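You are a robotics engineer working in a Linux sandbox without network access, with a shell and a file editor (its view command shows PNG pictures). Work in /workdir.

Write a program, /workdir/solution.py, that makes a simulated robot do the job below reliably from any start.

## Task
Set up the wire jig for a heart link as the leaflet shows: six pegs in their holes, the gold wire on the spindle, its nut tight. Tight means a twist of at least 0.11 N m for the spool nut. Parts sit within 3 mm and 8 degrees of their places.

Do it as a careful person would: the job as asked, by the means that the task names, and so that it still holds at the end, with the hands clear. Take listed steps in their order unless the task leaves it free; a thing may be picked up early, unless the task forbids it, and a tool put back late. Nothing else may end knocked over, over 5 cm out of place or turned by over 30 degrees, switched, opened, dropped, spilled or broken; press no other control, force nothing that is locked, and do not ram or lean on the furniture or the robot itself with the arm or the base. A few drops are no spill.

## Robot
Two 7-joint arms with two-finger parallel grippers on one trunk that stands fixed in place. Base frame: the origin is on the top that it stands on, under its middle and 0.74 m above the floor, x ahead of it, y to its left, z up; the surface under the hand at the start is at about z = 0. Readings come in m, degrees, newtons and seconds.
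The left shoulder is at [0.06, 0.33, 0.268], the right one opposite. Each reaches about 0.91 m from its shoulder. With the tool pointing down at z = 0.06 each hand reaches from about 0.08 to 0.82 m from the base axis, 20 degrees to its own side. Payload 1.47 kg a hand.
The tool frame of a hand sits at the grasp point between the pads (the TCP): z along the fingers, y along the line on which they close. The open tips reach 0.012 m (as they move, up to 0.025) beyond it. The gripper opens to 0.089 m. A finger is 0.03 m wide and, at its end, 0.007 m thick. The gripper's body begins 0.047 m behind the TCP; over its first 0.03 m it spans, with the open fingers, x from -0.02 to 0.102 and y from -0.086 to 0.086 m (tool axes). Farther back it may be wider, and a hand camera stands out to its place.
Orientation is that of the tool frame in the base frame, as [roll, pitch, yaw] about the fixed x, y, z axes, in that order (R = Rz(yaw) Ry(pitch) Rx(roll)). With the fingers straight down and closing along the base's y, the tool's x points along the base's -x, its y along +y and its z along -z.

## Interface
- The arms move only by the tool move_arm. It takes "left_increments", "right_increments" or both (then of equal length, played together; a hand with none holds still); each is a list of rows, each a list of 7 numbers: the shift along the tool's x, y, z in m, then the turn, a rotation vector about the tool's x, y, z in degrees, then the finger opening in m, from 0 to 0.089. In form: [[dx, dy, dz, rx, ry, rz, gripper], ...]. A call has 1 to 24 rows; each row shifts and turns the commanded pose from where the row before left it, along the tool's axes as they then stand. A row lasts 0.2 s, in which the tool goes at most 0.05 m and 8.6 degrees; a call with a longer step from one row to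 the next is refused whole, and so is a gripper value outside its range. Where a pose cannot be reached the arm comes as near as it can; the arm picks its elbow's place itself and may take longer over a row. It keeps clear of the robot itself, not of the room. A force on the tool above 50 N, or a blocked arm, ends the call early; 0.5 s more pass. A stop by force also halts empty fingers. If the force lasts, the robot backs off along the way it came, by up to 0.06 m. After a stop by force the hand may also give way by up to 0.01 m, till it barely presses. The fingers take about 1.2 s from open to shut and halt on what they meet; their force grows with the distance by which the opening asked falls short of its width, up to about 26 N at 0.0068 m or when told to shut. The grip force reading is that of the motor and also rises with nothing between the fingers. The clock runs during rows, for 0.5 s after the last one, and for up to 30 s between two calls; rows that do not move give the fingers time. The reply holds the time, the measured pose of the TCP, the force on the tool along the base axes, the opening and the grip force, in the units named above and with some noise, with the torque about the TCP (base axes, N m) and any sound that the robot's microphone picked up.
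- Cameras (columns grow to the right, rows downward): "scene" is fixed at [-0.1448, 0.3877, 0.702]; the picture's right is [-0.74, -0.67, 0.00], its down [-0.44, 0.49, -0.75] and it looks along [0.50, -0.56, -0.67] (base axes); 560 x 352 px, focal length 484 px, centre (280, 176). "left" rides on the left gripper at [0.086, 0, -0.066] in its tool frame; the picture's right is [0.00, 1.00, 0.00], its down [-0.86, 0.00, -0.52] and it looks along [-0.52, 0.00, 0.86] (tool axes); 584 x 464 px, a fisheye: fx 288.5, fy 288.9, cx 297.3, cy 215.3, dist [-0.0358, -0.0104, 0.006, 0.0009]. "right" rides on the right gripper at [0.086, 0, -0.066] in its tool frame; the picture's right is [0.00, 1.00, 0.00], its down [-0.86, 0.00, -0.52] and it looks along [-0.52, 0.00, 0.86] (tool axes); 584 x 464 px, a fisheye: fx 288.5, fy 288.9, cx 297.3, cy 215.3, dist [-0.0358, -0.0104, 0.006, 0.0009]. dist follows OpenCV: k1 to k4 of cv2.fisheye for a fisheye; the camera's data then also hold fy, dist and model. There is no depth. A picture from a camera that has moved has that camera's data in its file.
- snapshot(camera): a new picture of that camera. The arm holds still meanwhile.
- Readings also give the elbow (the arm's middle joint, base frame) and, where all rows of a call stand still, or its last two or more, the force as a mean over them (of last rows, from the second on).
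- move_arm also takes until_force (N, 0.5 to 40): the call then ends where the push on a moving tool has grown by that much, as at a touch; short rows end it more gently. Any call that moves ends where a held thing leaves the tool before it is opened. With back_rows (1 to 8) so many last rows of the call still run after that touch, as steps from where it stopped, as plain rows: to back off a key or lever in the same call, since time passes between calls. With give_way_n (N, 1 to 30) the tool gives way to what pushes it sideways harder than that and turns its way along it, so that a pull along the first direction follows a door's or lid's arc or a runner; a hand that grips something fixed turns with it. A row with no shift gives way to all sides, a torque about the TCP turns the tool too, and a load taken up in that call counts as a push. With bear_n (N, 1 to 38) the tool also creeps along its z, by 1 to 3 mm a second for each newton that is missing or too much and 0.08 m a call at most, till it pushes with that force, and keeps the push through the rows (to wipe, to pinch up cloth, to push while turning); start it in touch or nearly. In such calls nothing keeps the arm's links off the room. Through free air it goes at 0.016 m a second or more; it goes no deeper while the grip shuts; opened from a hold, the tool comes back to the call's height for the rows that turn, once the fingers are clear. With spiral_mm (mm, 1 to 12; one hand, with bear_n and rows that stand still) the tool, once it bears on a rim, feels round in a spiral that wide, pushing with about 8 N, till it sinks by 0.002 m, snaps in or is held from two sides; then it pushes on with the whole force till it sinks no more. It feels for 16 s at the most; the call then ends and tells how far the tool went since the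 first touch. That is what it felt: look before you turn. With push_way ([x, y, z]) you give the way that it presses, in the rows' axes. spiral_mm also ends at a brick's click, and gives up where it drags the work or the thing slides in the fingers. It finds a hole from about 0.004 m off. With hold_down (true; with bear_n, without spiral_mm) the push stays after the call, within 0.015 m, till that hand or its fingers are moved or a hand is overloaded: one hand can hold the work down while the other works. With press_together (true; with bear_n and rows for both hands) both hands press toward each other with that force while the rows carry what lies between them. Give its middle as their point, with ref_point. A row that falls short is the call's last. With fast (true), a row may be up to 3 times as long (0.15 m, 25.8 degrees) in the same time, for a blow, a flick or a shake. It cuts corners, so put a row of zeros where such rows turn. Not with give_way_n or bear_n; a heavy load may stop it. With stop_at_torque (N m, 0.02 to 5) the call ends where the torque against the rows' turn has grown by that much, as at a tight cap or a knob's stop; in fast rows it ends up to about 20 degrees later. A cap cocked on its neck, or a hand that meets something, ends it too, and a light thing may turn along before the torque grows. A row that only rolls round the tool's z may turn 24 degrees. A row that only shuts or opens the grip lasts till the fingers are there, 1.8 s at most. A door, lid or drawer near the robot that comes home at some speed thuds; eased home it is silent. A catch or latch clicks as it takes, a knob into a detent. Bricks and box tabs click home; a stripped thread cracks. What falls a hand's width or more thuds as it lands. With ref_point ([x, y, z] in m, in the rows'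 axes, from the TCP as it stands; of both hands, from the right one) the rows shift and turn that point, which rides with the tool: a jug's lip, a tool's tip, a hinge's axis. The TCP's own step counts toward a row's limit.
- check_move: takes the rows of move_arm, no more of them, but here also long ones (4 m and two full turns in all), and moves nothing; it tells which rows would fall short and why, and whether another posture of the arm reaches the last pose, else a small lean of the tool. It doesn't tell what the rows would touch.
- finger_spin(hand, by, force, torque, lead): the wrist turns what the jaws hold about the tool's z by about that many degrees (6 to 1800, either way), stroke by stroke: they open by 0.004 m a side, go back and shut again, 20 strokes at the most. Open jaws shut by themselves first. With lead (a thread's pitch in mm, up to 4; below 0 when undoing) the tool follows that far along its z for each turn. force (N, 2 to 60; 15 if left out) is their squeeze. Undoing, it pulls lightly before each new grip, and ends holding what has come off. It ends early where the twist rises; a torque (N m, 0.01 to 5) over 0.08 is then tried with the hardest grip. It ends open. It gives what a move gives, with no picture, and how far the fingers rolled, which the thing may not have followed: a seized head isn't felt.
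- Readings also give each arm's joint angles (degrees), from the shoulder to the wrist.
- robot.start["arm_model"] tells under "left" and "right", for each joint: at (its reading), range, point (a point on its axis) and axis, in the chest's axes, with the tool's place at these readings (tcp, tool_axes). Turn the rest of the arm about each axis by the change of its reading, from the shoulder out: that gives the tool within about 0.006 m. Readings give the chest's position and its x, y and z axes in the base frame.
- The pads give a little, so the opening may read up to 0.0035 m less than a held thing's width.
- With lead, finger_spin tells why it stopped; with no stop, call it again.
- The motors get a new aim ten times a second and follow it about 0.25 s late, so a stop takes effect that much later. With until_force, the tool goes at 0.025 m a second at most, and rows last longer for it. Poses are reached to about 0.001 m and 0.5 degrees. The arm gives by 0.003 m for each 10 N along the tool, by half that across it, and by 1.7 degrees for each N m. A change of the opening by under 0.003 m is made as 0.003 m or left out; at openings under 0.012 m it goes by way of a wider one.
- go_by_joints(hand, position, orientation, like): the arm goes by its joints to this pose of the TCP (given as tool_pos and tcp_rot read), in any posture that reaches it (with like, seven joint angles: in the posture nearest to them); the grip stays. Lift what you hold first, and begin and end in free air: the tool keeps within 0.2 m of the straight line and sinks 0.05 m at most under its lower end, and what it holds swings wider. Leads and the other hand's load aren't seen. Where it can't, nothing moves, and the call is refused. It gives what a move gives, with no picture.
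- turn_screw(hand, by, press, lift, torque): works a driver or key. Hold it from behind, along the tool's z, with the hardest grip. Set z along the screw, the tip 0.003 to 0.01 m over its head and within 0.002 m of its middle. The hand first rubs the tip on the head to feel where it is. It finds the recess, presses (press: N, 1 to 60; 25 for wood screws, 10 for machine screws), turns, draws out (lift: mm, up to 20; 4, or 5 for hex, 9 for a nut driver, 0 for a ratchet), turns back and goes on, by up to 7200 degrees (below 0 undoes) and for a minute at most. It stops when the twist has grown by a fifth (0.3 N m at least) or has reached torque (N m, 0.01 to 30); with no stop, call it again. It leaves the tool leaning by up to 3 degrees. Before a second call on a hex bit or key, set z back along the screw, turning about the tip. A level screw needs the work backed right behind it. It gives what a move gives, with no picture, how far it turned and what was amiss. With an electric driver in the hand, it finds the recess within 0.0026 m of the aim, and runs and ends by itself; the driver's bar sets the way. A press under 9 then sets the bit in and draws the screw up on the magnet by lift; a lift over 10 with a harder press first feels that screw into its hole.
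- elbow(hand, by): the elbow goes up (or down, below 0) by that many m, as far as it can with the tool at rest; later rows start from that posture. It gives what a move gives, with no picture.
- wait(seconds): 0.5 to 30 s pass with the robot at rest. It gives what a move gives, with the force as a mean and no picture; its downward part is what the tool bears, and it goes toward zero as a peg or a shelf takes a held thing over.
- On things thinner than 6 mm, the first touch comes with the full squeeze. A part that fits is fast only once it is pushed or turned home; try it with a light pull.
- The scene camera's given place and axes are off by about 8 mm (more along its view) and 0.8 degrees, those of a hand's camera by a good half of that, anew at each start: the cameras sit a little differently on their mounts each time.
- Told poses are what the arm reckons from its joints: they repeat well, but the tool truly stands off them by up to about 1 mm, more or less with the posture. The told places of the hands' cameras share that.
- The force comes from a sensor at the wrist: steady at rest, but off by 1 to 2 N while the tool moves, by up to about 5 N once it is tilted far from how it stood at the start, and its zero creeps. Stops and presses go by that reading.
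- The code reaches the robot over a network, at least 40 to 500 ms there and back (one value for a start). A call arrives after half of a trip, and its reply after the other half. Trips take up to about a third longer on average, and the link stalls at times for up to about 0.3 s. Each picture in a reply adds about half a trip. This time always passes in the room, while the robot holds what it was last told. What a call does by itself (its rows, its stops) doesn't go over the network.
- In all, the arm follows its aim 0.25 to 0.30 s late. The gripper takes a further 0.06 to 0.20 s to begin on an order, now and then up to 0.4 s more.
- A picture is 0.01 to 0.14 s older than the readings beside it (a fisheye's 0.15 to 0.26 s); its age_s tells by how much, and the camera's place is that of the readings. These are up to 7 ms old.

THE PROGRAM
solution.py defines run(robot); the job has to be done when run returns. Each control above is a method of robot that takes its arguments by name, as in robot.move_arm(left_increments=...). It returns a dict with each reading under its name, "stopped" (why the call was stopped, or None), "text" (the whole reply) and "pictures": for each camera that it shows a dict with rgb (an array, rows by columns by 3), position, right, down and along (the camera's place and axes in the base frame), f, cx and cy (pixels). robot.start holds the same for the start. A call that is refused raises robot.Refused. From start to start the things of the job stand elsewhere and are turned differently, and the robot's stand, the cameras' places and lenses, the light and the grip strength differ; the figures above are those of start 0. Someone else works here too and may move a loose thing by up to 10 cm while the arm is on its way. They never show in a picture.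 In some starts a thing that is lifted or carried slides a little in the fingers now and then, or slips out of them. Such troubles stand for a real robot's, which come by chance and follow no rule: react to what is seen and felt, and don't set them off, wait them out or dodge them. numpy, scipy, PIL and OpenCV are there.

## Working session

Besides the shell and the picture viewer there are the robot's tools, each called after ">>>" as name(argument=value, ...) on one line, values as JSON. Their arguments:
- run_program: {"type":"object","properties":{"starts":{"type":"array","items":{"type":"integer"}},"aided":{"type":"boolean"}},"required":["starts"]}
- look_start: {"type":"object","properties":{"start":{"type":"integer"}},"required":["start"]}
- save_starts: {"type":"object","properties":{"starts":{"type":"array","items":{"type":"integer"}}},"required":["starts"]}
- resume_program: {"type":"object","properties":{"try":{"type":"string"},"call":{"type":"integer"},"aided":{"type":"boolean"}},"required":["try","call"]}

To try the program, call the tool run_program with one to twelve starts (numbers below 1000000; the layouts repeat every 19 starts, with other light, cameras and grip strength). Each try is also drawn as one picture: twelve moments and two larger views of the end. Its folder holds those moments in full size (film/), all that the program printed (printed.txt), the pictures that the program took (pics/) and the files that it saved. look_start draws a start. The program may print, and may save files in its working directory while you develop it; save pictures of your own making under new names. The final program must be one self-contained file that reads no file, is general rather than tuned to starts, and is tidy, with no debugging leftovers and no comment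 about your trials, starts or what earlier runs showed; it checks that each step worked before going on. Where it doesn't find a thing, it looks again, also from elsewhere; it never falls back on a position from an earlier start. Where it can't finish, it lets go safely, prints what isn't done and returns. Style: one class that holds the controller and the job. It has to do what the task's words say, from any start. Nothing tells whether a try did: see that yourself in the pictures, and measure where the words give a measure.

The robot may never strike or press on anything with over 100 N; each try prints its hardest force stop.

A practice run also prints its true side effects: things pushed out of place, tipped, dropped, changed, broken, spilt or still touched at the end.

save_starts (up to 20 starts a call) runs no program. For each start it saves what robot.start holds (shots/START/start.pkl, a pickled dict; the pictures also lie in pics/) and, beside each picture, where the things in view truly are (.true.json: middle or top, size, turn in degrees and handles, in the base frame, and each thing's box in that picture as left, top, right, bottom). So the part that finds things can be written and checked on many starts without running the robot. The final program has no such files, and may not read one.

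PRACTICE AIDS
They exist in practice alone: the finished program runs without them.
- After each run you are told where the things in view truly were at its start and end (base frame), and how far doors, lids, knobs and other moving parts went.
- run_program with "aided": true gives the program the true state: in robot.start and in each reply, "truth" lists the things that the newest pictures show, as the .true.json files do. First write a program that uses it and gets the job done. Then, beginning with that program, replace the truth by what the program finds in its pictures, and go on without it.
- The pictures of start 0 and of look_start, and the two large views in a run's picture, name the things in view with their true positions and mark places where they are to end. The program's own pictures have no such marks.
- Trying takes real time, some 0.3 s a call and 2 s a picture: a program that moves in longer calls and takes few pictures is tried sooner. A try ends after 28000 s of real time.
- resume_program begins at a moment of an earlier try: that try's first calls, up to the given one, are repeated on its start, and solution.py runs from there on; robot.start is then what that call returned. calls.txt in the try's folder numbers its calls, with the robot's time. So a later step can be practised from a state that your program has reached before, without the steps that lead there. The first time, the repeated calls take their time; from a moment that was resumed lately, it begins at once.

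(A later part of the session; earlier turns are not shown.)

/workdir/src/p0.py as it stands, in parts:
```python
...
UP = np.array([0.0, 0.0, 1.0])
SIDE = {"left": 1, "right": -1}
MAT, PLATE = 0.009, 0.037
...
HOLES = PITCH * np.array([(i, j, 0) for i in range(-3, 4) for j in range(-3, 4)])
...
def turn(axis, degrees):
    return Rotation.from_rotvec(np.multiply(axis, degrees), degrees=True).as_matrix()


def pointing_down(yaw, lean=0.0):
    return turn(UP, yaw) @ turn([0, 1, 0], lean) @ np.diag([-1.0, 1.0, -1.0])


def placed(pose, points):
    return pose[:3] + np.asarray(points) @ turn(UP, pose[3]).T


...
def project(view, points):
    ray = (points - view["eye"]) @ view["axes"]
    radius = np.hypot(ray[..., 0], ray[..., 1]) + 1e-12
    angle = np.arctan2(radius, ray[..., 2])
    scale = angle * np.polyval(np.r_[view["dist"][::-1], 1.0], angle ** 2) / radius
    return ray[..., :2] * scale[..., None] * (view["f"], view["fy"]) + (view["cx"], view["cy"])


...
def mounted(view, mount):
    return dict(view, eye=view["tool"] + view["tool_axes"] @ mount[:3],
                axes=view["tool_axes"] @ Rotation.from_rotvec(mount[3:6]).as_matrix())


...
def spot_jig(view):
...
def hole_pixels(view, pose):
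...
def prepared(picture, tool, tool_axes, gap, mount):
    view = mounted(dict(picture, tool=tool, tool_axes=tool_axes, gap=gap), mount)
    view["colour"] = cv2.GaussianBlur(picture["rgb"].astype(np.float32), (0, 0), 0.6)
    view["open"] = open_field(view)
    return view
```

```bash
cd /workdir; cat base1.py; cat vu.py; cat util.py; cat solution.py | tail -120
```

```text
import numpy as np, pickle, cv2
from scipy.spatial.transform import Rotation as Rot
from scipy.optimize import least_squares
np.set_printoptions(precision=4,suppress=True,linewidth=200)
Z=np.array([0,0,1.])
def rot(rpy): return Rot.from_euler('xyz',rpy,degrees=True).as_matrix()
def down(yaw=0,pitch=0):
    return Rot.from_euler('z',yaw,degrees=True).as_matrix()@Rot.from_euler('y',pitch,degrees=True).as_matrix()@np.diag([-1.,1,-1])
def project(v,P):
    d=(np.asarray(P,float)-v['c'])@v['A']; x,y,z=d[...,0],d[...,1],d[...,2]
    r=np.hypot(x,y)+1e-12;t=np.arctan2(r,z);k=v['dist']
    td=t*(1+k[0]*t**2+k[1]*t**4+k[2]*t**6+k[3]*t**8)
    return np.stack([v['cx']+v['f']*td*x/r,v['cy']+v['fy']*td*y/r],-1)
IJ=np.array([(i,j) for i in range(-3,4) for j in range(-3,4)])
def gridpts(g,ij=IJ):
    ij=np.asarray(ij,float);c,s=np.cos(g[3]),np.sin(g[3])
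    return np.stack([g[0]+.014*(c*ij[...,0]-s*ij[...,1]),g[1]+.014*(s*ij[...,0]+c*ij[...,1]),0*ij[...,0]+g[2]],-1)
def mounted(v,m): return dict(v,c=v['p']+v['R']@m[:3],A=v['R']@Rot.from_rotvec(m[3:6]).as_matrix())
def holes(c,P):
    a=np.arange(-24,25)*0.00025
    off=np.stack(np.meshgrid(a,a,indexing='ij'),-1).reshape(-1,2); r=np.hypot(*off.T)
    off3=np.c_[off,0*r]
    P=P.copy(); red=c['rgb'][...,0].astype(np.float32)
    for it in range(4):
        m=project(c,P[:,None]+off3).astype(np.float32)
        v=cv2.remap(red,m[...,0],m[...,1],cv2.INTER_LINEAR)
        rg=v[:,(r>.004)&(r<.006)]
        ring=np.median(rg,1)[:,None]+1
        w=np.clip((0.9-v/ring)/0.4,0,1)*(r<(0.006 if it<2 else 0.004))
        P[:,:2]+=w@off/(w.sum(1)[:,None]+1e-6)
    d=2*np.sqrt(w.sum(1)*0.25**2/np.pi)
    return project(c,P),(abs(d-5.3)<0.6)&(rg.std(1)<.15*ring[:,0])
def rims(c,base,axis,cyls,n=16):
    d=c['c']-base; h=d@axis; u=d-h*axis; D=np.linalg.norm(u); u/=D; v=np.cross(axis,u)
    P=[];T=[]
    for r,h0,h1,kind in cyls:
        a=np.arccos(min(r/D,1))
        for hh,full in ((h1,True),(h0,False)):
            if kind=='pin' and full: continue
            if kind=='ring' and not full: continue
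            ph=np.linspace(-np.pi,np.pi,2*n,endpoint=False) if full else np.linspace(-a,a,n)*0.9
            P.append(base+hh*axis+r*(np.cos(ph)[:,None]*u+np.sin(ph)[:,None]*v)); T.append(-np.sin(ph)[:,None]*u+np.cos(ph)[:,None]*v)
        if kind=='ring': continue
        for s in (-1,1):
            t=np.linspace(h0,h1,n//2+2)[1:-1]
            P.append(base+t[:,None]*axis+r*(np.cos(a)*u+s*np.sin(a)*v)); T.append(np.tile(axis,(len(t),1)))
    return np.vstack(P),np.vstack(T)
def edges(c,P,T,reach):
    uv=project(c,P);t=project(c,P+T*1e-4)-uv;t/=np.linalg.norm(t,axis=1)[:,None]+1e-12;n=np.c_[-t[:,1],t[:,0]]
    s=np.arange(-reach-1,reach+1.01,.5)
    im=cv2.GaussianBlur(c['rgb'].astype(np.float32),(0,0),.6)
    pr=0
    for k in (-1,0,1):
        m=(uv[:,None]+k*t[:,None]+s[None,:,None]*n[:,None]).astype(np.float32)
        pr=pr+cv2.remap(im,m[...,0],m[...,1],cv2.INTER_CUBIC)/3
    g=np.linalg.norm(pr[:,2:]-pr[:,:-2],axis=2);s=s[1:-1]
    k=np.clip(np.argmax(g*np.exp(-(s/reach)**2/2),1),1,len(s)-2);i=np.arange(len(k))
    a,b,cc=g[i,k-1],g[i,k],g[i,k+1]
    o=s[k]+.5*np.clip((a-cc)/(2*np.minimum(a-2*b+cc,-1e-6)),-1,1)
    return uv+o[:,None]*n,n,b
def fit(cs,model,x,reaches=(8,5,3,2,2)):
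    for reach in reaches:
        obs=[edges(c,*rims(c,*model(x)),reach) for c in cs]
        def f(x): return np.concatenate([((project(c,rims(c,*model(x))[0])-e)*n).sum(1)*np.minimum(b/10,1) for c,(e,n,b) in zip(cs,obs)])
        r=least_squares(f,x,loss='cauchy',f_scale=reach/5,x_scale=1e-3);x=r.x
    return x,np.median(abs(r.fun))
def tip(g): return .012-.042+np.sqrt(.055**2-(g/2-.009)**2)
class A:
    def __init__(s,robot):
        s.r=robot; s.last=robot.start; s.n=0; s.m={}
        s.g={h:s.last[h+'_finger_gap'] if s.last[h+'_grasp_force']<3 else 0. for h in ('left','right')}
        for h in s.g: s.m[h]=np.r_[.086,0,-.066,Rot.from_matrix(np.array([[0,1,0],[-.856,0,-.517],[-.517,0,.856]]).T).as_rotvec()]
        s.truth=robot.start.get('truth')
    def pose(s,h): return np.array(s.last[h+'_tool_pos']),rot(s.last[h+'_tcp_rot'])
    def show(s,h,tag=''):
        l=s.last
        print(tag,l['time'],l[h+'_tool_pos'],l[h+'_tcp_rot'],'F',l[h+'_ft_force'],'M',l[h+'_moment'],'gap',l[h+'_finger_gap'],l[h+'_grasp_force'],l['stopped'] or '',l['text'].split('time:')[0].strip(),[ (k,v) for k,v in l.items() if not k.startswith(('left','right','chest')) and k not in ('stopped','text','time','truth','pictures')] or '')
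    def go(s,h,p=None,R=None,g=None,step=0.04,hold=0,tag='',**k):
        p0,R0=s.pose(h)
        if g is not None: s.g[h]=g
        p=p0 if p is None else np.array(p,float)
        R=R0 if R is None else R
        rv=Rot.from_matrix(R0.T@R).as_rotvec(degrees=True)
        d=p-p0
        n=int(max(1,np.ceil(np.linalg.norm(d)/step),np.ceil(np.linalg.norm(rv)/8)))
        rows=[];Rc=R0
        for i in range(n):
            rows.append(list(Rc.T@d/n)+list(rv/n)+[s.g[h]])
            Rc=Rc@Rot.from_rotvec(rv/n,degrees=True).as_matrix()
        rows+=[[0]*6+[s.g[h]]]*hold
        for i in range(0,len(rows),24):
            s.last=s.r.move_arm(**{h+'_increments':[[float(x) for x in r] for r in rows[i:i+24]]},**k)
            if s.last['stopped']: break
        s.show(h,f'{tag} go err {(s.pose(h)[0]-p)*1e3}')
    def snap(s,h,name):
        r=s.r.snapshot(camera=h); p,R=s.pose(h); s.truth=r.get('truth')
        v=dict(r['pictures'][h],p=p,R=R,gap=s.last[h+'_finger_gap'],truth=s.truth); v=mounted(v,s.m[h])
        s.n+=1; pickle.dump(v,open(f'v{s.n:03d}_{name}.pkl','wb'))
        return v
    def calib(s,h,g):
        sg=1 if h=='left' else -1; cs=[]
        for yaw,pitch in [(0,25),(0,0),(90,0),(180,0),(180,20)]:
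            s.go(h,[g[0],g[1],.13],down(sg*yaw,pitch),hold=1); cs.append(s.snap(h,'cal'))
        x=np.r_[s.m[h],g]
        for it in range(4):
            obs=[holes(mounted(c,x),gridpts(x[6:])) for c in cs]
            def f(x): return np.concatenate([(project(mounted(c,x),gridpts(x[6:]))-uv)[ok].ravel() for c,(uv,ok) in zip(cs,obs)]+[(x[8:9]-.037)*1e3])
            r=least_squares(f,x,loss='soft_l1',f_scale=0.3,x_scale=[1e-3]*3+[1e-2]*3+[1e-3]*3+[1e-2]);x=r.x
        print('calib',h,x,np.median(abs(r.fun)),[o[1].sum() for o in obs])
        s.m[h]=x[:6]; s.go(h,None,down(sg*90)); return x[6:]
    def grid(s,v,g):
        for it in range(2):
            uv,ok=holes(v,gridpts(g))
            r=least_squares(lambda g:(project(v,gridpts(g))-uv)[ok].ravel(),g,loss='cauchy',f_scale=.3,x_scale=1e-3);g=r.x
        print('   grid',g*1e3,ok.sum(),np.median(abs(r.fun)))
        return g
from base1 import *
from util import save,grid
import glob
def V(run,n):
    f=glob.glob(f'runs/{run}*/v{n:03d}_*.pkl')[0]; v=pickle.load(open(f,'rb')); v['file']=f; return v
def cropv(v,P,half=60,z=4,gain=1.0,pts=None):
    u,w=project(v,P)
    M=np.array([[-1/z,0,u+half],[0,-1/z,w+half]])
    im=cv2.warpAffine(v['rgb'],M,(2*half*z,2*half*z),flags=cv2.INTER_CUBIC|cv2.WARP_INVERSE_MAP)
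    im=cv2.convertScaleAbs(im,alpha=gain)
    if pts is not None:
        for q in project(v,pts): cv2.circle(im,(int(round((u+half-q[0])*z)),int(round((w+half-q[1])*z))),1,(255,0,0),-1)
    return im
import pickle,json,numpy as np,cv2
def project(cam,P):
    P=np.asarray(P,float)
    d=P-cam['position']
    x=d@cam['right'];y=d@cam['down'];z=d@cam['along']
    if cam.get('model')=='fisheye':
        r=np.hypot(x,y)+1e-12;t=np.arctan2(r,z);k=cam['dist']
        td=t*(1+k[0]*t**2+k[1]*t**4+k[2]*t**6+k[3]*t**8)
        return np.stack([cam['cx']+cam['f']*td*x/r,cam['cy']+cam['fy']*td*y/r],-1)
    return np.stack([cam['cx']+cam['f']*x/z,cam['cy']+cam['f']*y/z],-1)
def ortho(cam,o,u,v,w,h,res,interp=cv2.INTER_CUBIC):
    a,b=np.meshgrid(np.arange(int(w/res))*res,np.arange(int(h/res))*res)
    P=np.array(o)+a[...,None]*np.array(u)+b[...,None]*np.array(v)
    m=project(cam,P).astype(np.float32)
    return cv2.remap(cam['rgb'],m[...,0],m[...,1],interp)
def save(n,im): cv2.imwrite(n,im[...,::-1] if im.ndim==3 else im)
def loadpic(png):
    c=json.load(open(png.replace('.png','.json')))
    for k in ('position','right','down','along','dist'):
        if k in c: c[k]=np.array(c[k])
    c['rgb']=cv2.imread(png)[...,::-1].copy()
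    return c
def grid(ims,n):
    ims=list(ims)
    while len(ims)%n: ims.append(ims[0]*0)
    return np.vstack([np.hstack(ims[i:i+n]) for i in range(0,len(ims),n)])
def pk(run,name):
    r=pickle.load(open(f'{run}/{name}.pkl','rb'))
    c=list(r['pictures'].values())[0]; c['reading']=r
    return c
def crop(c,P,half=60,z=4,gain=1.0):
    u,v=project(c,P)
    M=np.array([[-1/z,0,u+half],[0,-1/z,v+half]])
    im=cv2.warpAffine(c['rgb'],M,(2*half*z,2*half*z),flags=cv2.INTER_CUBIC|cv2.WARP_INVERSE_MAP)
    return cv2.convertScaleAbs(im,alpha=gain)
    return project(c,P),(abs(d-5.3)<0.6)&(rg.std(1)<.15*ring[:,0])
def rims(c,base,axis,cyls,n=16):
    d=c['c']-base; h=d@axis; u=d-h*axis; D=np.linalg.norm(u); u/=D; v=np.cross(axis,u)
    P=[];T=[]
    for r,h0,h1,kind in cyls:
        a=np.arccos(min(r/D,1))
        for hh,full in ((h1,True),(h0,False)):
            if kind=='pin' and full: continue
            if kind=='ring' and not full: continue
            ph=np.linspace(-np.pi,np.pi,2*n,endpoint=False) if full else np.linspace(-a,a,n)*0.9
            P.append(base+hh*axis+r*(np.cos(ph)[:,None]*u+np.sin(ph)[:,None]*v)); T.append(-np.sin(ph)[:,None]*u+np.cos(ph)[:,None]*v)
        if kind=='ring': continue
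        for s in (-1,1):
            t=np.linspace(h0,h1,n//2+2)[1:-1]
            P.append(base+t[:,None]*axis+r*(np.cos(a)*u+s*np.sin(a)*v)); T.append(np.tile(axis,(len(t),1)))
    return np.vstack(P),np.vstack(T)
def edges(c,P,T,reach):
    uv=project(c,P);t=project(c,P+T*1e-4)-uv;t/=np.linalg.norm(t,axis=1)[:,None]+1e-12;n=np.c_[-t[:,1],t[:,0]]
    s=np.arange(-reach-1,reach+1.01,.5)
    im=cv2.GaussianBlur(c['rgb'].astype(np.float32),(0,0),.6)
    pr=0
    for k in (-1,0,1):
        m=(uv[:,None]+k*t[:,None]+s[None,:,None]*n[:,None]).astype(np.float32)
        pr=pr+cv2.remap(im,m[...,0],m[...,1],cv2.INTER_CUBIC)/3
    g=np.linalg.norm(pr[:,2:]-pr[:,:-2],axis=2);s=s[1:-1]
    k=np.clip(np.argmax(g*np.exp(-(s/reach)**2/2),1),1,len(s)-2);i=np.arange(len(k))
    a,b,cc=g[i,k-1],g[i,k],g[i,k+1]
    o=s[k]+.5*np.clip((a-cc)/(2*np.minimum(a-2*b+cc,-1e-6)),-1,1)
    return uv+o[:,None]*n,n,b
def fit(cs,model,x,reaches=(8,5,3,2,2)):
    for reach in reaches:
        obs=[edges(c,*rims(c,*model(x)),reach) for c in cs]
        def f(x): return np.concatenate([((project(c,rims(c,*model(x))[0])-e)*n).sum(1)*np.minimum(b/10,1) for c,(e,n,b) in zip(cs,obs)])
        r=least_squares(f,x,loss='cauchy',f_scale=reach/5,x_scale=1e-3);x=r.x
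    return x,np.median(abs(r.fun))
def tip(g): return .012-.042+np.sqrt(.055**2-(g/2-.009)**2)
class A:
    def __init__(s,robot):
        s.r=robot; s.last=robot.start; s.n=0; s.m={}
        s.g={h:s.last[h+'_finger_gap'] if s.last[h+'_grasp_force']<3 else 0. for h in ('left','right')}
        for h in s.g: s.m[h]=np.r_[.086,0,-.066,Rot.from_matrix(np.array([[0,1,0],[-.856,0,-.517],[-.517,0,.856]]).T).as_rotvec()]
        s.truth=robot.start.get('truth')
    def pose(s,h): return np.array(s.last[h+'_tool_pos']),rot(s.last[h+'_tcp_rot'])
    def show(s,h,tag=''):
        l=s.last
        print(tag,l['time'],l[h+'_tool_pos'],l[h+'_tcp_rot'],'F',l[h+'_ft_force'],'M',l[h+'_moment'],'gap',l[h+'_finger_gap'],l[h+'_grasp_force'],l['stopped'] or '',l['text'].split('time:')[0].strip(),[ (k,v) for k,v in l.items() if not k.startswith(('left','right','chest')) and k not in ('stopped','text','time','truth','pictures')] or '')
    def go(s,h,p=None,R=None,g=None,step=0.04,hold=0,tag='',**k):
        p0,R0=s.pose(h)
        if g is not None: s.g[h]=g
        p=p0 if p is None else np.array(p,float)
        R=R0 if R is None else R
        rv=Rot.from_matrix(R0.T@R).as_rotvec(degrees=True)
        d=p-p0
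        n=int(max(1,np.ceil(np.linalg.norm(d)/step),np.ceil(np.linalg.norm(rv)/8)))
        rows=[];Rc=R0
        for i in range(n):
            rows.append(list(Rc.T@d/n)+list(rv/n)+[s.g[h]])
            Rc=Rc@Rot.from_rotvec(rv/n,degrees=True).as_matrix()
        rows+=[[0]*6+[s.g[h]]]*hold
        for i in range(0,len(rows),24):
            s.last=s.r.move_arm(**{h+'_increments':[[float(x) for x in r] for r in rows[i:i+24]]},**k)
            if s.last['stopped']: break
        s.show(h,f'{tag} go err {(s.pose(h)[0]-p)*1e3}')
    def snap(s,h,name):
        r=s.r.snapshot(camera=h); p,R=s.pose(h); s.truth=r.get('truth')
        v=dict(r['pictures'][h],p=p,R=R,gap=s.last[h+'_finger_gap'],truth=s.truth); v=mounted(v,s.m[h])
        s.n+=1; pickle.dump(v,open(f'v{s.n:03d}_{name}.pkl','wb'))
        return v
    def calib(s,h,g):
        sg=1 if h=='left' else -1; cs=[]
        for yaw,pitch in [(0,25),(0,0),(90,0),(180,0),(180,20)]:
            s.go(h,[g[0],g[1],.13],down(sg*yaw,pitch),hold=1); cs.append(s.snap(h,'cal'))
        x=np.r_[s.m[h],g]
        for it in range(4):
            obs=[holes(mounted(c,x),gridpts(x[6:])) for c in cs]
            def f(x): return np.concatenate([(project(mounted(c,x),gridpts(x[6:]))-uv)[ok].ravel() for c,(uv,ok) in zip(cs,obs)]+[(x[8:9]-.037)*1e3])
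            r=least_squares(f,x,loss='soft_l1',f_scale=0.3,x_scale=[1e-3]*3+[1e-2]*3+[1e-3]*3+[1e-2]);x=r.x
        print('calib',h,x,np.median(abs(r.fun)),[o[1].sum() for o in obs])
        s.m[h]=x[:6]; s.go(h,None,down(sg*90)); return x[6:]
    def grid(s,v,g):
        for it in range(2):
            uv,ok=holes(v,gridpts(g))
            r=least_squares(lambda g:(project(v,gridpts(g))-uv)[ok].ravel(),g,loss='cauchy',f_scale=.3,x_scale=1e-3);g=r.x
        print('   grid',g*1e3,ok.sum(),np.median(abs(r.fun)))
        return g
def frame(z,x):
    z=np.array(z,float);x=np.array(x,float);z/=np.linalg.norm(z);x-=z*(x@z);x/=np.linalg.norm(x);return np.stack([x,np.cross(z,x),z],1)
def run(robot):
    a=A(robot)
    def chk(h,poses,g=.045):
        p0,R0=a.pose(h);rows=[]
        for p,R in poses:
            rows.append([float(x) for x in list(R0.T@(np.array(p)-p0))+list(Rot.from_matrix(R0.T@R).as_rotvec(degrees=True))+[g]]);p0,R0=np.array(p),R
        r=robot.check_move(**{h+'_increments':rows})
        return r['text'][:230].replace('hand would fall short','SHORT').replace('(1 is at the shoulder)','')
    def J(h): print('   ',h,a.last[h+'_joint angles'],a.last[h+'_elbow'])
    a.go('right',[0.25,-0.6,0.25],down(-45)); J('right')
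    a.go('left',[.3,-.1,.17],down(90),g=.045)
    for p in ([.152,-.336,.037],[.19,-.325,.037],[.153,-.143,.037],[.23,-.416,.037]):
        for yaw in (0,45,90,135,180,225,265):
            print(p,yaw,chk('left',[([.3,-.1,.17],down(yaw)),(p[:2]+[.15],down(yaw)),(p,down(yaw))]))
    a.go('left',[.3,.4,.2],down(0))
    a.go('right',[.3,-.3,.17],down(-90),g=.045)
    for p in ([.152,-.336,.037],[.19,-.325,.037],[.166,-.234,.037],[.153,-.143,.037]):
        for yaw,pitch in ((-180,-10),(-180,-20),(-135,-20),(-90,0),(0,20)):
            print(p,yaw,pitch,chk('right',[([.3,-.3,.17],down(yaw)),(np.array(p)-down(yaw,pitch)[:,2]*.1,down(yaw,pitch)),(p,down(yaw,pitch))]))
    H=np.array([.36,0,.2])
    a.go('left',[.36,.2,.25],down(90),g=.004); a.go('right',[.36,-.2,.25],down(0),g=.036)
    RA=frame([0,-1,0],[0,0,1]); RB=frame([0,1,0],[-1,0,0])
    a.go('left',H+[0,.035,0],RA);J('left')
    a.go('right',H-[0,.1,0],RB);J('right')
    a.snap('right','far');a.snap('left','far')
    for d in (.06,.04,.03,.02):
        a.go('right',H-[0,d,0],RB,step=.01,until_force=5)
    a.snap('right','near');a.snap('left','near')
    a.go('right',H-[0,.12,0],RB)
    a.go('left',H+[0,.1,.03],down(90));a.go('left',None,down(180));a.go('left',H+[0,.017,.018],down(270));J('left')
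    for d in (.06,.04,.03,.023):
        a.go('right',H-[0,d,0],RB,step=.01,until_force=5)
    a.snap('right','near');a.snap('left','near')
```

View /workdir/sheet0.png

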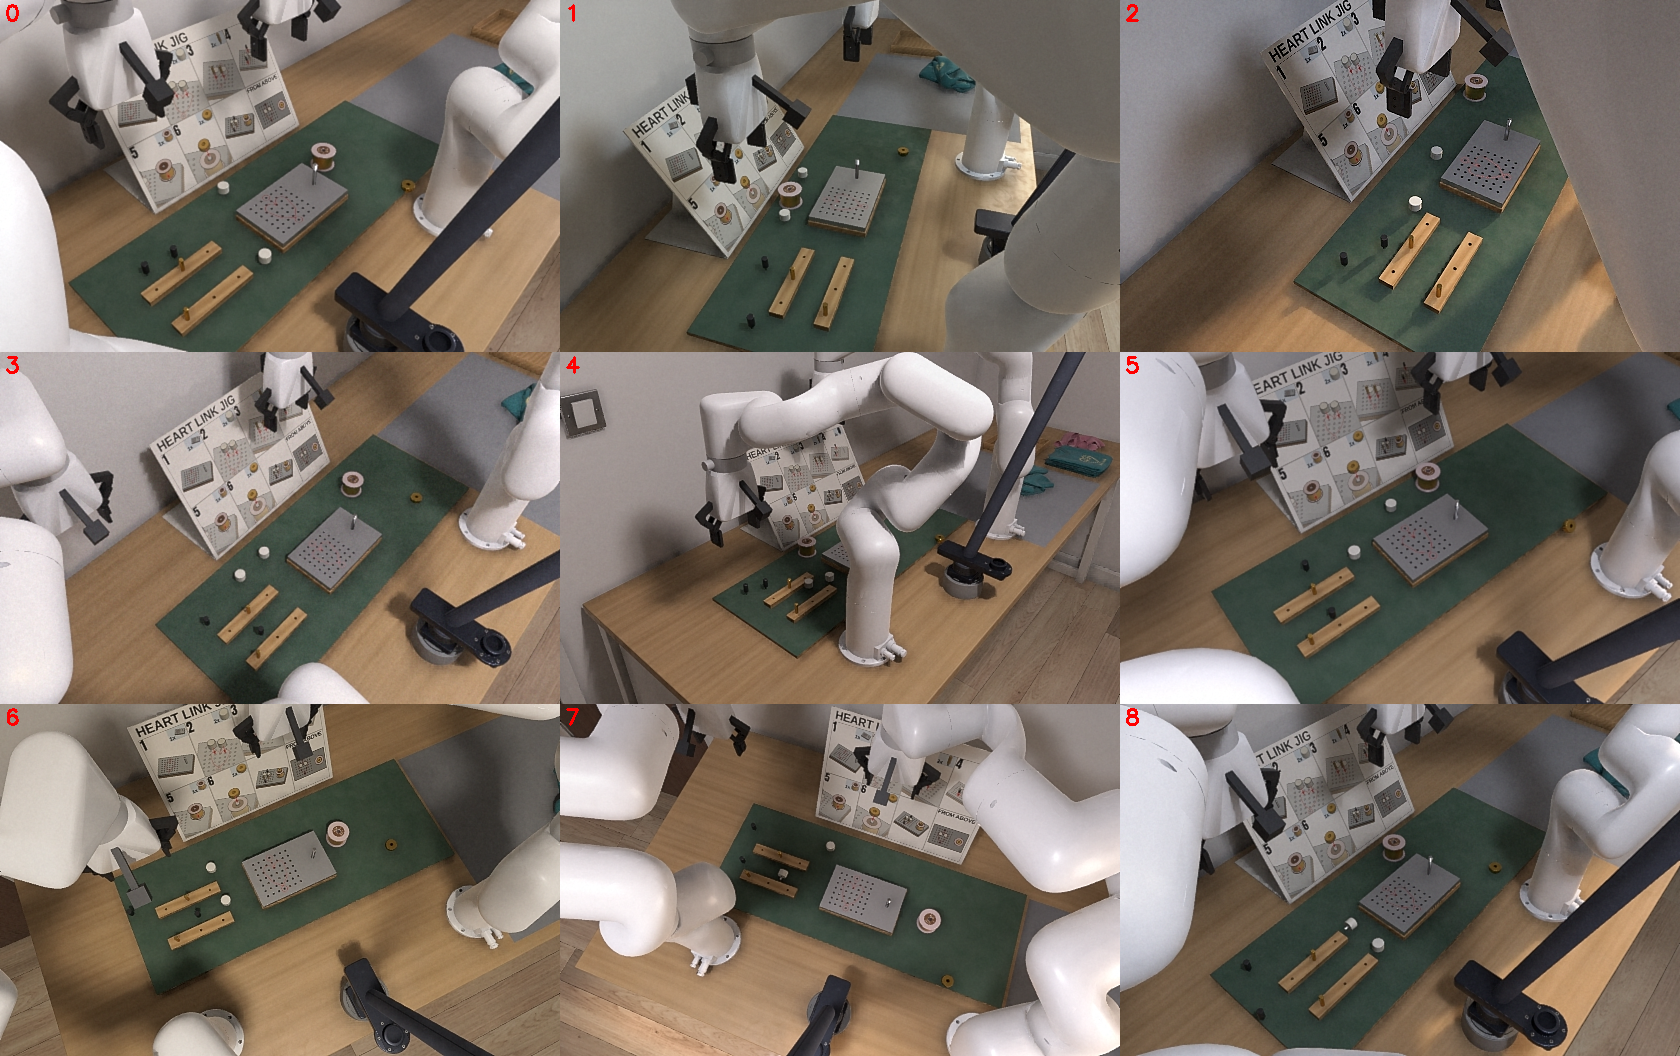

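View /workdir/start0/pics/000_left.png

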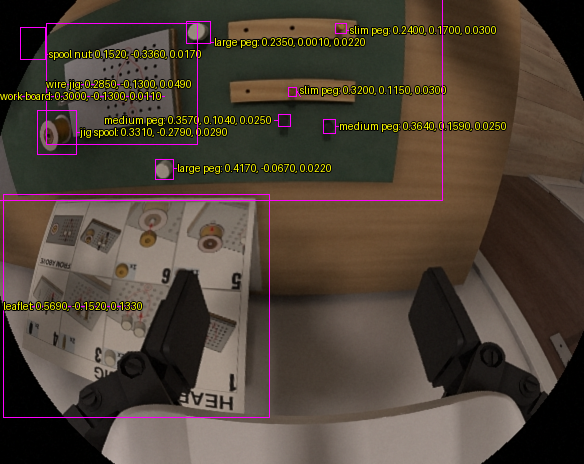

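```bash
cd /workdir; ls shots/7/pics; python -c "
import json
t=json.load(open('shots/7/pics/000_scene.true.json'))
print(json.dumps(t)[:3500])
"
```

```text
000_left.json
000_left.png
000_left.true.json
000_right.json
000_right.png
000_right.true.json
000_scene.json
000_scene.png
000_scene.true.json
{"time_s": 0.0, "things": [{"name": "large peg", "centre": [0.392, 0.151, 0.022], "size": [0.022, 0.022, 0.026], "yaw": -90.0, "tilt": 0, "foot_top_z": [0.009, 0.035], "box": [266, 137, 275, 147]}, {"name": "large peg", "centre": [0.273, 0.24, 0.02], "size": [0.022, 0.022, 0.026], "yaw": 91.0, "tilt": 90, "foot_top_z": [0.007, 0.032], "box": [218, 165, 228, 176]}, {"name": "slim peg", "centre": [0.32, 0.265, 0.03], "size": [0.008, 0.008, 0.038], "yaw": -90.0, "tilt": 0, "foot_top_z": [0.011, 0.049]}, {"name": "slim peg", "centre": [0.24, 0.32, 0.03], "size": [0.008, 0.008, 0.038], "yaw": -90.0, "tilt": 0, "foot_top_z": [0.011, 0.049]}, {"name": "medium peg", "centre": [0.373, 0.368, 0.025], "size": [0.012, 0.012, 0.032], "yaw": 70.0, "tilt": 0, "foot_top_z": [0.009, 0.041], "box": [191, 119, 197, 127]}, {"name": "medium peg", "centre": [0.273, 0.353, 0.025], "size": [0.012, 0.012, 0.032], "yaw": 123.0, "tilt": 0, "foot_top_z": [0.009, 0.041], "box": [179, 152, 186, 160]}, {"name": "jig spool", "centre": [0.287, -0.15, 0.029], "size": [0.052, 0.052, 0.039], "yaw": 71.0, "tilt": 0, "foot_top_z": [0.009, 0.048], "box": [357, 205, 381, 229]}, {"name": "spool nut", "centre": [0.166, -0.234, 0.017], "size": [0.028, 0.028, 0.015], "yaw": 120.0, "tilt": 0, "foot_top_z": [0.009, 0.024], "box": [381, 271, 394, 283]}, {"name": "leaflet", "centre": [0.57, 0.02, 0.133], "size": [0.42, 0.193, 0.265], "yaw": -90.0, "tilt": 0, "foot_top_z": [0.0, 0.265], "box": [255, 2, 432, 161]}, {"name":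 "wire jig", "centre": [0.285, 0.02, 0.049], "size": [0.194, 0.124, 0.08], "yaw": -90.0, "tilt": 0, "foot_top_z": [0.009, 0.089], "box": [259, 161, 347, 232]}, {"name": "work board", "centre": [0.3, 0.02, 0.011], "size": [0.78, 0.3, 0.021], "yaw": -90.0, "tilt": 0, "foot_top_z": [0.0, 0.021], "box": [160, 99, 467, 305]}]}
```

```bash
cd /workdir; python -c "
import json,glob,pickle
import numpy as np
for s in range(19):
    T={}
    for f in glob.glob(f'shots/{s}/pics/*.true.json'):
        for t in json.load(open(f))['things']:
            T[(t['name'],tuple(t['centre']))]=t
    b=[t for t in T.values() if t['name']=='work board'][0]['centre']
    st=pickle.load(open(f'shots/{s}/start.pkl','rb'))
    out=[]
    for t in sorted(T.values(),key=lambda t:t['name']):
        if t['name'] in('leaflet','work board','wire jig'): continue
        c=np.array(t['centre']); out.append('%s(%d,%d%s)'%(t['name'].split()[0][:3] if t['name']!='spool nut' else 'NUT',(c[0]-b[0])*1e3,(c[1]-b[1])*1e3,'' if not t['tilt'] else ' T%d y%d'%(t['tilt'],t['yaw'])))
    print(s,b[:2],' '.join(out), np.round(st['left_tool_pos'],2),np.round(st['right_tool_pos'],2))
"
```

```text
0 [0.3, -0.13] jig(31,-149) lar(-65,131) lar(117,63) med(64,289) med(56,234) sli(20,245) sli(-60,300) NUT(-148,-206) [0.37 0.13 0.31] [ 0.36 -0.16  0.33]
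1 [0.35, -0.08] jig(112,34) lar(118,-58) lar(99,96) med(81,230) med(49,352) sli(20,245) sli(-60,300) NUT(-93,-232) [0.43 0.18 0.28] [ 0.35 -0.18  0.33]
2 [0.35, -0.13] jig(112,-196) lar(87,33) lar(57,166) med(96,325) med(60,263) sli(20,245) sli(-60,300) NUT(-115,-286) [0.38 0.08 0.32] [ 0.4  -0.24  0.31]
3 [0.3, -0.03] jig(71,-179) lar(93,196) lar(95,118) med(-28,260) med(67,317) sli(20,245) sli(-60,300) NUT(-69,-257) [0.52 0.38 0.29] [ 0.49 -0.09  0.26]
4 [0.3, 0.07] jig(107,89) lar(-9,205) lar(-30,149) med(95,324) med(73,277) sli(20,245) sli(-60,300) NUT(-147,-213) [0.32 0.45 0.26] [0.46 0.   0.34]
5 [0.35, -0.08] jig(113,-99) lar(47,139) lar(99,10) med(-36,244) med(77,227) sli(20,245) sli(-60,300) NUT(-157,-245 T49 y-59) [0.41 0.21 0.32] [ 0.37 -0.14  0.32]
6 [0.35, 0.02] jig(14,-145) lar(67,166) lar(-21,166) med(-24,237) med(45,375) sli(20,245) sli(-60,300) NUT(-64,-254) [0.36 0.29 0.34] [ 0.5  -0.03  0.28]
7 [0.3, 0.02] jig(-13,-169) lar(92,131) lar(-26,220 T90 y91) med(73,348) med(-26,332) sli(20,245) sli(-60,300) NUT(-133,-254) [0.43 0.41 0.29] [0.46 0.03 0.28]
8 [0.3, -0.13] jig(101,-80) lar(27,144 T90 y-180) lar(-51,145) med(99,336) med(3,383) sli(20,245) sli(-60,300) NUT(-106,-190) [0.35 0.18 0.35] [ 0.36 -0.16  0.34]
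9 [0.35, 0.07] jig(27,-174) lar(66,180) lar(114,213) med(45,271) med(-33,311) sli(20,245) sli(-60,300) NUT(-119,-258) [0.42 0.49 0.32] [ 0.46 -0.03  0.36]
10 [0.3, 0.07] jig(-31,-185) lar(-34,149) lar(9,133) med(-11,354) med(117,284) sli(20,245) sli(-60,300) NUT(-86,-289) [0.42 0.51 0.32] [0.46 0.01 0.35]
11 [0.35, -0.08] jig(-66,-157) lar(106,-83) lar(-11,184 T90 y88) med(-27,322) med(25,380) sli(20,245) sli(-60,300) NUT(-128,-209) [0.43 0.18 0.29] [ 0.42 -0.2   0.31]
12 [0.3, -0.08] jig(-24,-149) lar(115,-13) lar(61,193) med(47,359) med(-4,311) sli(20,245) sli(-60,300) NUT(-115,-209) [0.4  0.23 0.33] [ 0.44 -0.14  0.27]
13 [0.3, -0.03] jig(-65,-172) lar(4,130) lar(64,217) med(115,259) med(-4,328) sli(20,245) sli(-60,300) NUT(-60,-289) [0.39 0.25 0.31] [ 0.46 -0.05  0.27]
14 [0.35, -0.08] jig(33,-162) lar(-72,148) lar(102,105) med(52,298) med(104,308) sli(20,245) sli(-60,300) NUT(-162,-279 T11 y28) [0.36 0.15 0.32] [ 0.38 -0.11  0.32]
15 [0.3, -0.08] jig(70,-188) lar(3,-144) lar(99,9) med(101,314) med(51,262) sli(20,245) sli(-60,300) NUT(-65,-254) [0.43 0.17 0.31] [ 0.35 -0.17  0.33]
16 [0.3, -0.03] jig(48,-159) lar(-61,125) lar(-40,-129) med(-31,313) med(-10,373) sli(20,245) sli(-60,300) NUT(-63,-222) [0.4  0.35 0.28] [ 0.38 -0.09  0.3 ]
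17 [0.35, -0.08] jig(92,-221) lar(14,-141) lar(106,180) med(50,367) med(-35,389) sli(20,245) sli(-60,300) NUT(-157,-236 T51 y-63) [0.38 0.11 0.31] [ 0.34 -0.19  0.34]
18 [0.35, -0.13] jig(36,-159) lar(72,82) lar(72,216) med(-44,384) med(116,229) sli(20,245) sli(-60,300) NUT(-60,-254) [0.38 0.12 0.3 ] [ 0.34 -0.19  0.35]
```

```bash
cd /workdir; mkdir -p dev; cat > dev/collect.py <<'EOF'
import pickle
OPEN=0.089
MOUNT = np.r_[0.086, 0, -0.066, Rotation.from_matrix([[0, -0.856, -0.517], [1, 0, 0], [0, -0.517, 0.856]]).as_rotvec()]
def wrapped(a): return (a+180)%360-180
def twist(axes):
    x,y,z,w=Rotation.from_matrix(axes @ np.diag([-1.0,1.0,-1.0])).as_quat()
    return wrapped(2*np.degrees(np.arctan2(z,w)))
class Job:
    def __init__(self, robot):
        self.robot=robot; self.reading=robot.start
        self.grip={h:OPEN for h in SIDE}; self.yaw={h:0. for h in SIDE}; self.mount={h:MOUNT for h in SIDE}
        self.log=[]; self.truth={}
    def pose(self,hand):
        return np.array(self.reading[hand+"_tool_pos"]), Rotation.from_euler("xyz",self.reading[hand+"_tcp_rot"],degrees=True).as_matrix()
    def route(self,hand,stations,pace=0.045):
        position,axes=self.pose(hand); yaw=self.yaw[hand]; rows=[]
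        for goal,goal_axes in stations:
            spin=wrapped(twist(goal_axes)-yaw)
            if abs(spin)>45:
                spin=wrapped(twist(goal_axes)-135*SIDE[hand])+135*SIDE[hand]-yaw
            swing=Rotation.from_matrix(axes.T@turn(UP,-spin)@goal_axes).as_rotvec(degrees=True)
            count=int(max(np.linalg.norm(goal-position)/pace,(abs(spin)+np.linalg.norm(swing))/8.4))+1
            start=axes
            for k in range(1,count+1):
                after=turn(UP,spin*k/count)@start@turn(swing,k/count)
                rows.append([*(axes.T@(goal-position)/count),*Rotation.from_matrix(axes.T@after).as_rotvec(degrees=True),self.grip[hand]])
                axes=after
            position,yaw=goal,yaw+spin
        return np.array(rows).tolist()
    def go(self,hand,*stations,**options):
        rows=self.route(hand,[(np.array(p,float),R) for p,R in stations])+[[0]*6+[self.grip[hand]]]
        for k in range(0,len(rows),20):
            self.reading=self.robot.move_arm(**{hand+"_increments":rows[k:k+20]},**options)
            self.yaw[hand]+=wrapped(twist(self.pose(hand)[1])-self.yaw[hand])
            if self.reading["stopped"]: print('STOP',self.reading['stopped']); break
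        e=np.linalg.norm(self.pose(hand)[0]-stations[-1][0])
        if e>0.003: print('short',hand,stations[-1][0],e)
    def look(self,hand,tag):
        r=self.robot.snapshot(camera=hand)
        v=prepared(r["pictures"][hand],*self.pose(hand),self.reading[hand+"_finger_gap"],self.mount[hand])
        v['hand']=hand; v['tag']=tag; v['truth']=r.get('truth'); v['time']=self.reading['time']
        self.log.append(v); return v
    def calibrate(self,hand):
        views=[]
        for yaw,lean in ((0,25),(0,0),(90,0),(180,0),(180,20)):
            self.go(hand,(np.r_[self.jig[:2],0.13],pointing_down(SIDE[hand]*yaw,lean)))
            views.append(self.look(hand,'cal'))
        poses=[spot_jig(v) for v in views]
        print([None if p is None else (np.round(p[0],4).tolist(),round(p[1])) for p in poses])
        obs=[(v,*hole_pixels(v,p[0])) for v,p in zip(views,poses) if p]
        def f(x): return np.concatenate([(project(mounted(v,x),placed(x[6:],HOLES))-px)[ok].ravel() for v,px,ok in obs]+[(x[8:9]-PLATE)*1e3])
        r=least_squares(f,np.r_[self.mount[hand],self.jig],loss='soft_l1',f_scale=0.3,x_scale=[1e-3]*3+[1e-2]*3+[1e-3]*3+[1])
        print('calib',hand,np.round(r.x,4),np.median(abs(r.fun)),[o[2].sum() for o in obs])
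        self.mount[hand]=r.x[:6]; self.jig=r.x[6:]
def run(robot):
    j=Job(robot); j.truth=robot.start.get('truth')
    try:
        park=lambda h: j.go(h,((0.33,SIDE[h]*0.44,0.22),pointing_down(0,15)))
        views=[]
        for h in SIDE: park(h)
        for h in SIDE:
            for y in (0.44,0.26,0.08):
                j.go(h,((0.33,SIDE[h]*y,0.19),pointing_down(0,15))); views.append(j.look(h,'survey'))
            if h=='left':
                j.jig=max(filter(None,map(spot_jig,views[-1:])),key=lambda f:f[1])[0]
            j.calibrate(h); j.go(h,(np.r_[j.jig[:2],.2],pointing_down(0)));park(h)
        T={}
        for v in views:
            for t in v['truth']: T[(t['name'],tuple(t['centre']))]=t
        W={'large peg':.022,'slim peg':.008,'medium peg':.012,'jig spool':.052,'spool nut':.028}
        for h in SIDE:
            for t in sorted(T.values(),key=lambda t:t['centre'][1]):
                c=np.array(t['centre'])
                if t['name'] not in W or (c[1]>0)!=(h=='left'): continue
                c[0]=max(c[0],.26)
                j.grip[h]=OPEN
                j.go(h,(np.r_[c[:2],.15],pointing_down(0)));j.look(h,'hover '+t['name'])
                j.grip[h]=W[t['name']]+.016
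                j.go(h,(np.r_[c[:2],.12],pointing_down(90*SIDE[h])),(np.r_[c[:2],.09],pointing_down(90*SIDE[h])));j.go(h,j.pose(h));j.look(h,'near '+t['name'])
                j.go(h,(np.r_[c[:2],.15],pointing_down(90*SIDE[h])))
            j.grip[h]=OPEN;park(h)
    finally:
        out=[]
        for v in j.log:
            v=mounted(v,j.mount[v['hand']]); v.pop('colour'); v.pop('open'); out.append(v)
        pickle.dump(out,open('views.pkl','wb'))
EOF
cat src/p0.py dev/collect.py > solution.py; python -c "import solution"
```

```text
(no output)
```

>>> run_program(starts=[7,5], aided=true)

```text
start 7: the program ran to its end; ended at 123 s after 91 calls; force stops 0; side effects: none; picture: runs/008_start7/film.png
truly, at the start (base frame, m): large peg middle [0.392, 0.151, 0.022], turned -90.0 degrees; large peg middle [0.273, 0.24, 0.02], turned 91.0 degrees; slim peg middle [0.32, 0.265, 0.03], turned -90.0 degrees; slim peg middle [0.24, 0.32, 0.03], turned -90.0 degrees; medium peg middle [0.373, 0.368, 0.025], turned 70.0 degrees; medium peg middle [0.273, 0.353, 0.025], turned 123.0 degrees; jig spool middle [0.287, -0.15, 0.029], turned 71.0 degrees; spool nut middle [0.166, -0.234, 0.017], turned 120.0 degrees; leaflet middle [0.57, 0.02, 0.133], turned -90.0 degrees; wire jig middle [0.285, 0.02, 0.049], turned -90.0 degrees; work board middle [0.3, 0.02, 0.011], turned -90.0 degrees
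truly, at the end (base frame, m): large peg middle [0.392, 0.151, 0.022], turned -90.0 degrees; large peg middle [0.273, 0.24, 0.02], turned 91.0 degrees; slim peg middle [0.32, 0.265, 0.03], turned -90.0 degrees; slim peg middle [0.24, 0.32, 0.03], turned -90.0 degrees; medium peg middle [0.273, 0.353, 0.025], turned 123.0 degrees; jig spool middle [0.287, -0.15, 0.029], turned 71.0 degrees; spool nut middle [0.166, -0.234, 0.017], turned 120.0 degrees; wire jig middle [0.285, 0.02, 0.049], turned -90.0 degrees; work board middle [0.3, 0.02, 0.011], turned -90.0 degrees; leaflet middle [0.57, 0.02, 0.133], turned -90.0 degrees; teal t-shirt middle [0.137, -0.77, 0.022], its own corners (two of the hem, then the upper outer ends) [[0.087, -0.793, 0.003], [0.141, -0.764, 0.002], [0.17, -0.832, 0.001], [0.093, -0.655, 0.002]], the middle of its top edge [0.182, -0.735, 0.002], 22% lying open
[([0.2834, 0.0523, 0.0422, 0.4043], 50), ([0.2832, 0.0522, 0.0423, 0.4744], 54), ([0.2833, 0.0523, 0.0422, 0.4243], 54), ([0.2833, 0.0523, 0.0423, 0.4261], 54), ([0.2833, 0.0524, 0.0422, 0.427], 54)]
calib left [ 0.086   0.0103 -0.0611 -0.4234 -0.4138  1.5382  0.2796  0.0631  0.0371
 -0.1178] 0.06809664663342119 [np.int64(48), np.int64(48), np.int64(48), np.int64(48), np.int64(48)]
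short left [0.27962489 0.06309961 0.2       ] 0.07034370845403097
[([0.2845, 0.0515, 0.0419, -0.0024], 50), ([0.2826, 0.0517, 0.0412, -0.0932], 57), ([0.2843, 0.0553, 0.0412, -0.1527], 57), ([0.2879, 0.0537, 0.0412, -0.1442], 56), ([0.2862, 0.0538, 0.0416, -0.0274], 54)]
calib right [ 0.0837  0.     -0.0616 -0.4307 -0.424   1.5229  0.2852  0.0527  0.037
  0.1994] 0.07045011215043928 [np.int64(48), np.int64(49), np.int64(49), np.int64(48), np.int64(47)]
short left [0.392 0.151 0.09 ] 0.054903278590627
short left [0.392 0.151 0.15 ] 0.005136146415358495
short left [0.273 0.24  0.09 ] 0.04920365840057017
short left [0.273 0.24  0.15 ] 0.010717275773255054
short left [0.32  0.265 0.15 ] 0.05393421919338408
short left [0.32  0.265 0.09 ] 0.07209757277467807
short left [0.32  0.265 0.15 ] 0.053954332541511434
short left [0.26 0.32 0.15] 0.08187337784652593
short left [0.26 0.32 0.09] 0.09472834844965895
short left [0.26 0.32 0.15] 0.08188687318490066
short left [0.273 0.353 0.15 ] 0.11348788481595733
short left [0.273 0.353 0.09 ] 0.12306356081310177
short left [0.273 0.353 0.15 ] 0.11340661356376
short left [0.373 0.368 0.15 ] 0.16238731477550827
short left [0.373 0.368 0.09 ] 0.16930389836031537
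short left [0.373 0.368 0.15 ] 0.16239399619444064
short left (0.33, 0.44, 0.22) 0.22290042619968228

start 5: the program ran to its end; ended at 139 s after 90 calls; force stops 0; side effects: none; picture: runs/008_start5/film.png
truly, at the start (base frame, m): large peg middle [0.397, 0.059, 0.022], turned -51.0 degrees; large peg middle [0.449, -0.069, 0.022], turned -33.0 degrees; slim peg middle [0.37, 0.165, 0.03], turned -90.0 degrees; slim peg middle [0.29, 0.22, 0.03], turned -90.0 degrees; medium peg middle [0.313, 0.164, 0.025], turned -11.0 degrees; medium peg middle [0.427, 0.148, 0.025], turned 124.0 degrees; jig spool middle [0.463, -0.18, 0.029], turned 103.0 degrees; spool nut middle [0.192, -0.325, 0.012], turned -59.0 degrees; wire jig middle [0.335, -0.08, 0.049], turned -90.0 degrees; work board middle [0.35, -0.08, 0.011], turned -90.0 degrees; leaflet middle [0.615, -0.101, 0.133], turned -90.0 degrees
truly, at the end (base frame, m): large peg middle [0.397, 0.059, 0.022], turned -51.0 degrees; large peg middle [0.449, -0.069, 0.022], turned -33.0 degrees; slim peg middle [0.37, 0.165, 0.03], turned -90.0 degrees; slim peg middle [0.29, 0.22, 0.03], turned -90.0 degrees; medium peg middle [0.313, 0.164, 0.025], turned -11.0 degrees; medium peg middle [0.427, 0.148, 0.025], turned 124.0 degrees; jig spool middle [0.463, -0.18, 0.029], turned 103.0 degrees; spool nut middle [0.192, -0.325, 0.012], turned -59.0 degrees; wire jig middle [0.335, -0.08, 0.049], turned -90.0 degrees; work board middle [0.35, -0.08, 0.011], turned -90.0 degrees
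[([0.3349, -0.0524, 0.0399, -0.0496], 50), ([0.333, -0.052, 0.0389, -0.4484], 56), ([0.339, -0.0494, 0.0393, -0.4365], 52), ([0.3363, -0.044, 0.0396, -0.5187], 57), ([0.3357, -0.0436, 0.0401, -0.186], 55)]
calib left [ 8.4500e-02  7.0000e-04 -6.3200e-02 -4.3840e-01 -4.1220e-01  1.5188e+00
  3.3490e-01 -4.8000e-02  3.6600e-02  1.5290e-01] 0.1693224894953005 [np.int64(47), np.int64(47), np.int64(48), np.int64(49), np.int64(48)]
[([0.3325, -0.0476, 0.0357, 0.215], 55), ([0.3336, -0.0484, 0.0341, 0.3375], 57), ([0.3351, -0.0469, 0.0343, 0.408], 57), ([0.3367, -0.0481, 0.0344, 0.3172], 57), ([0.3375, -0.0483, 0.035, 0.2016], 56)]
calib right [ 8.4500e-02  1.5000e-03 -6.8600e-02 -4.2260e-01 -4.3120e-01  1.5406e+00
  3.3510e-01 -4.8200e-02  3.7100e-02 -3.8460e-01] 0.15074820179017934 [np.int64(48), np.int64(48), np.int64(48), np.int64(49), np.int64(49)]
```

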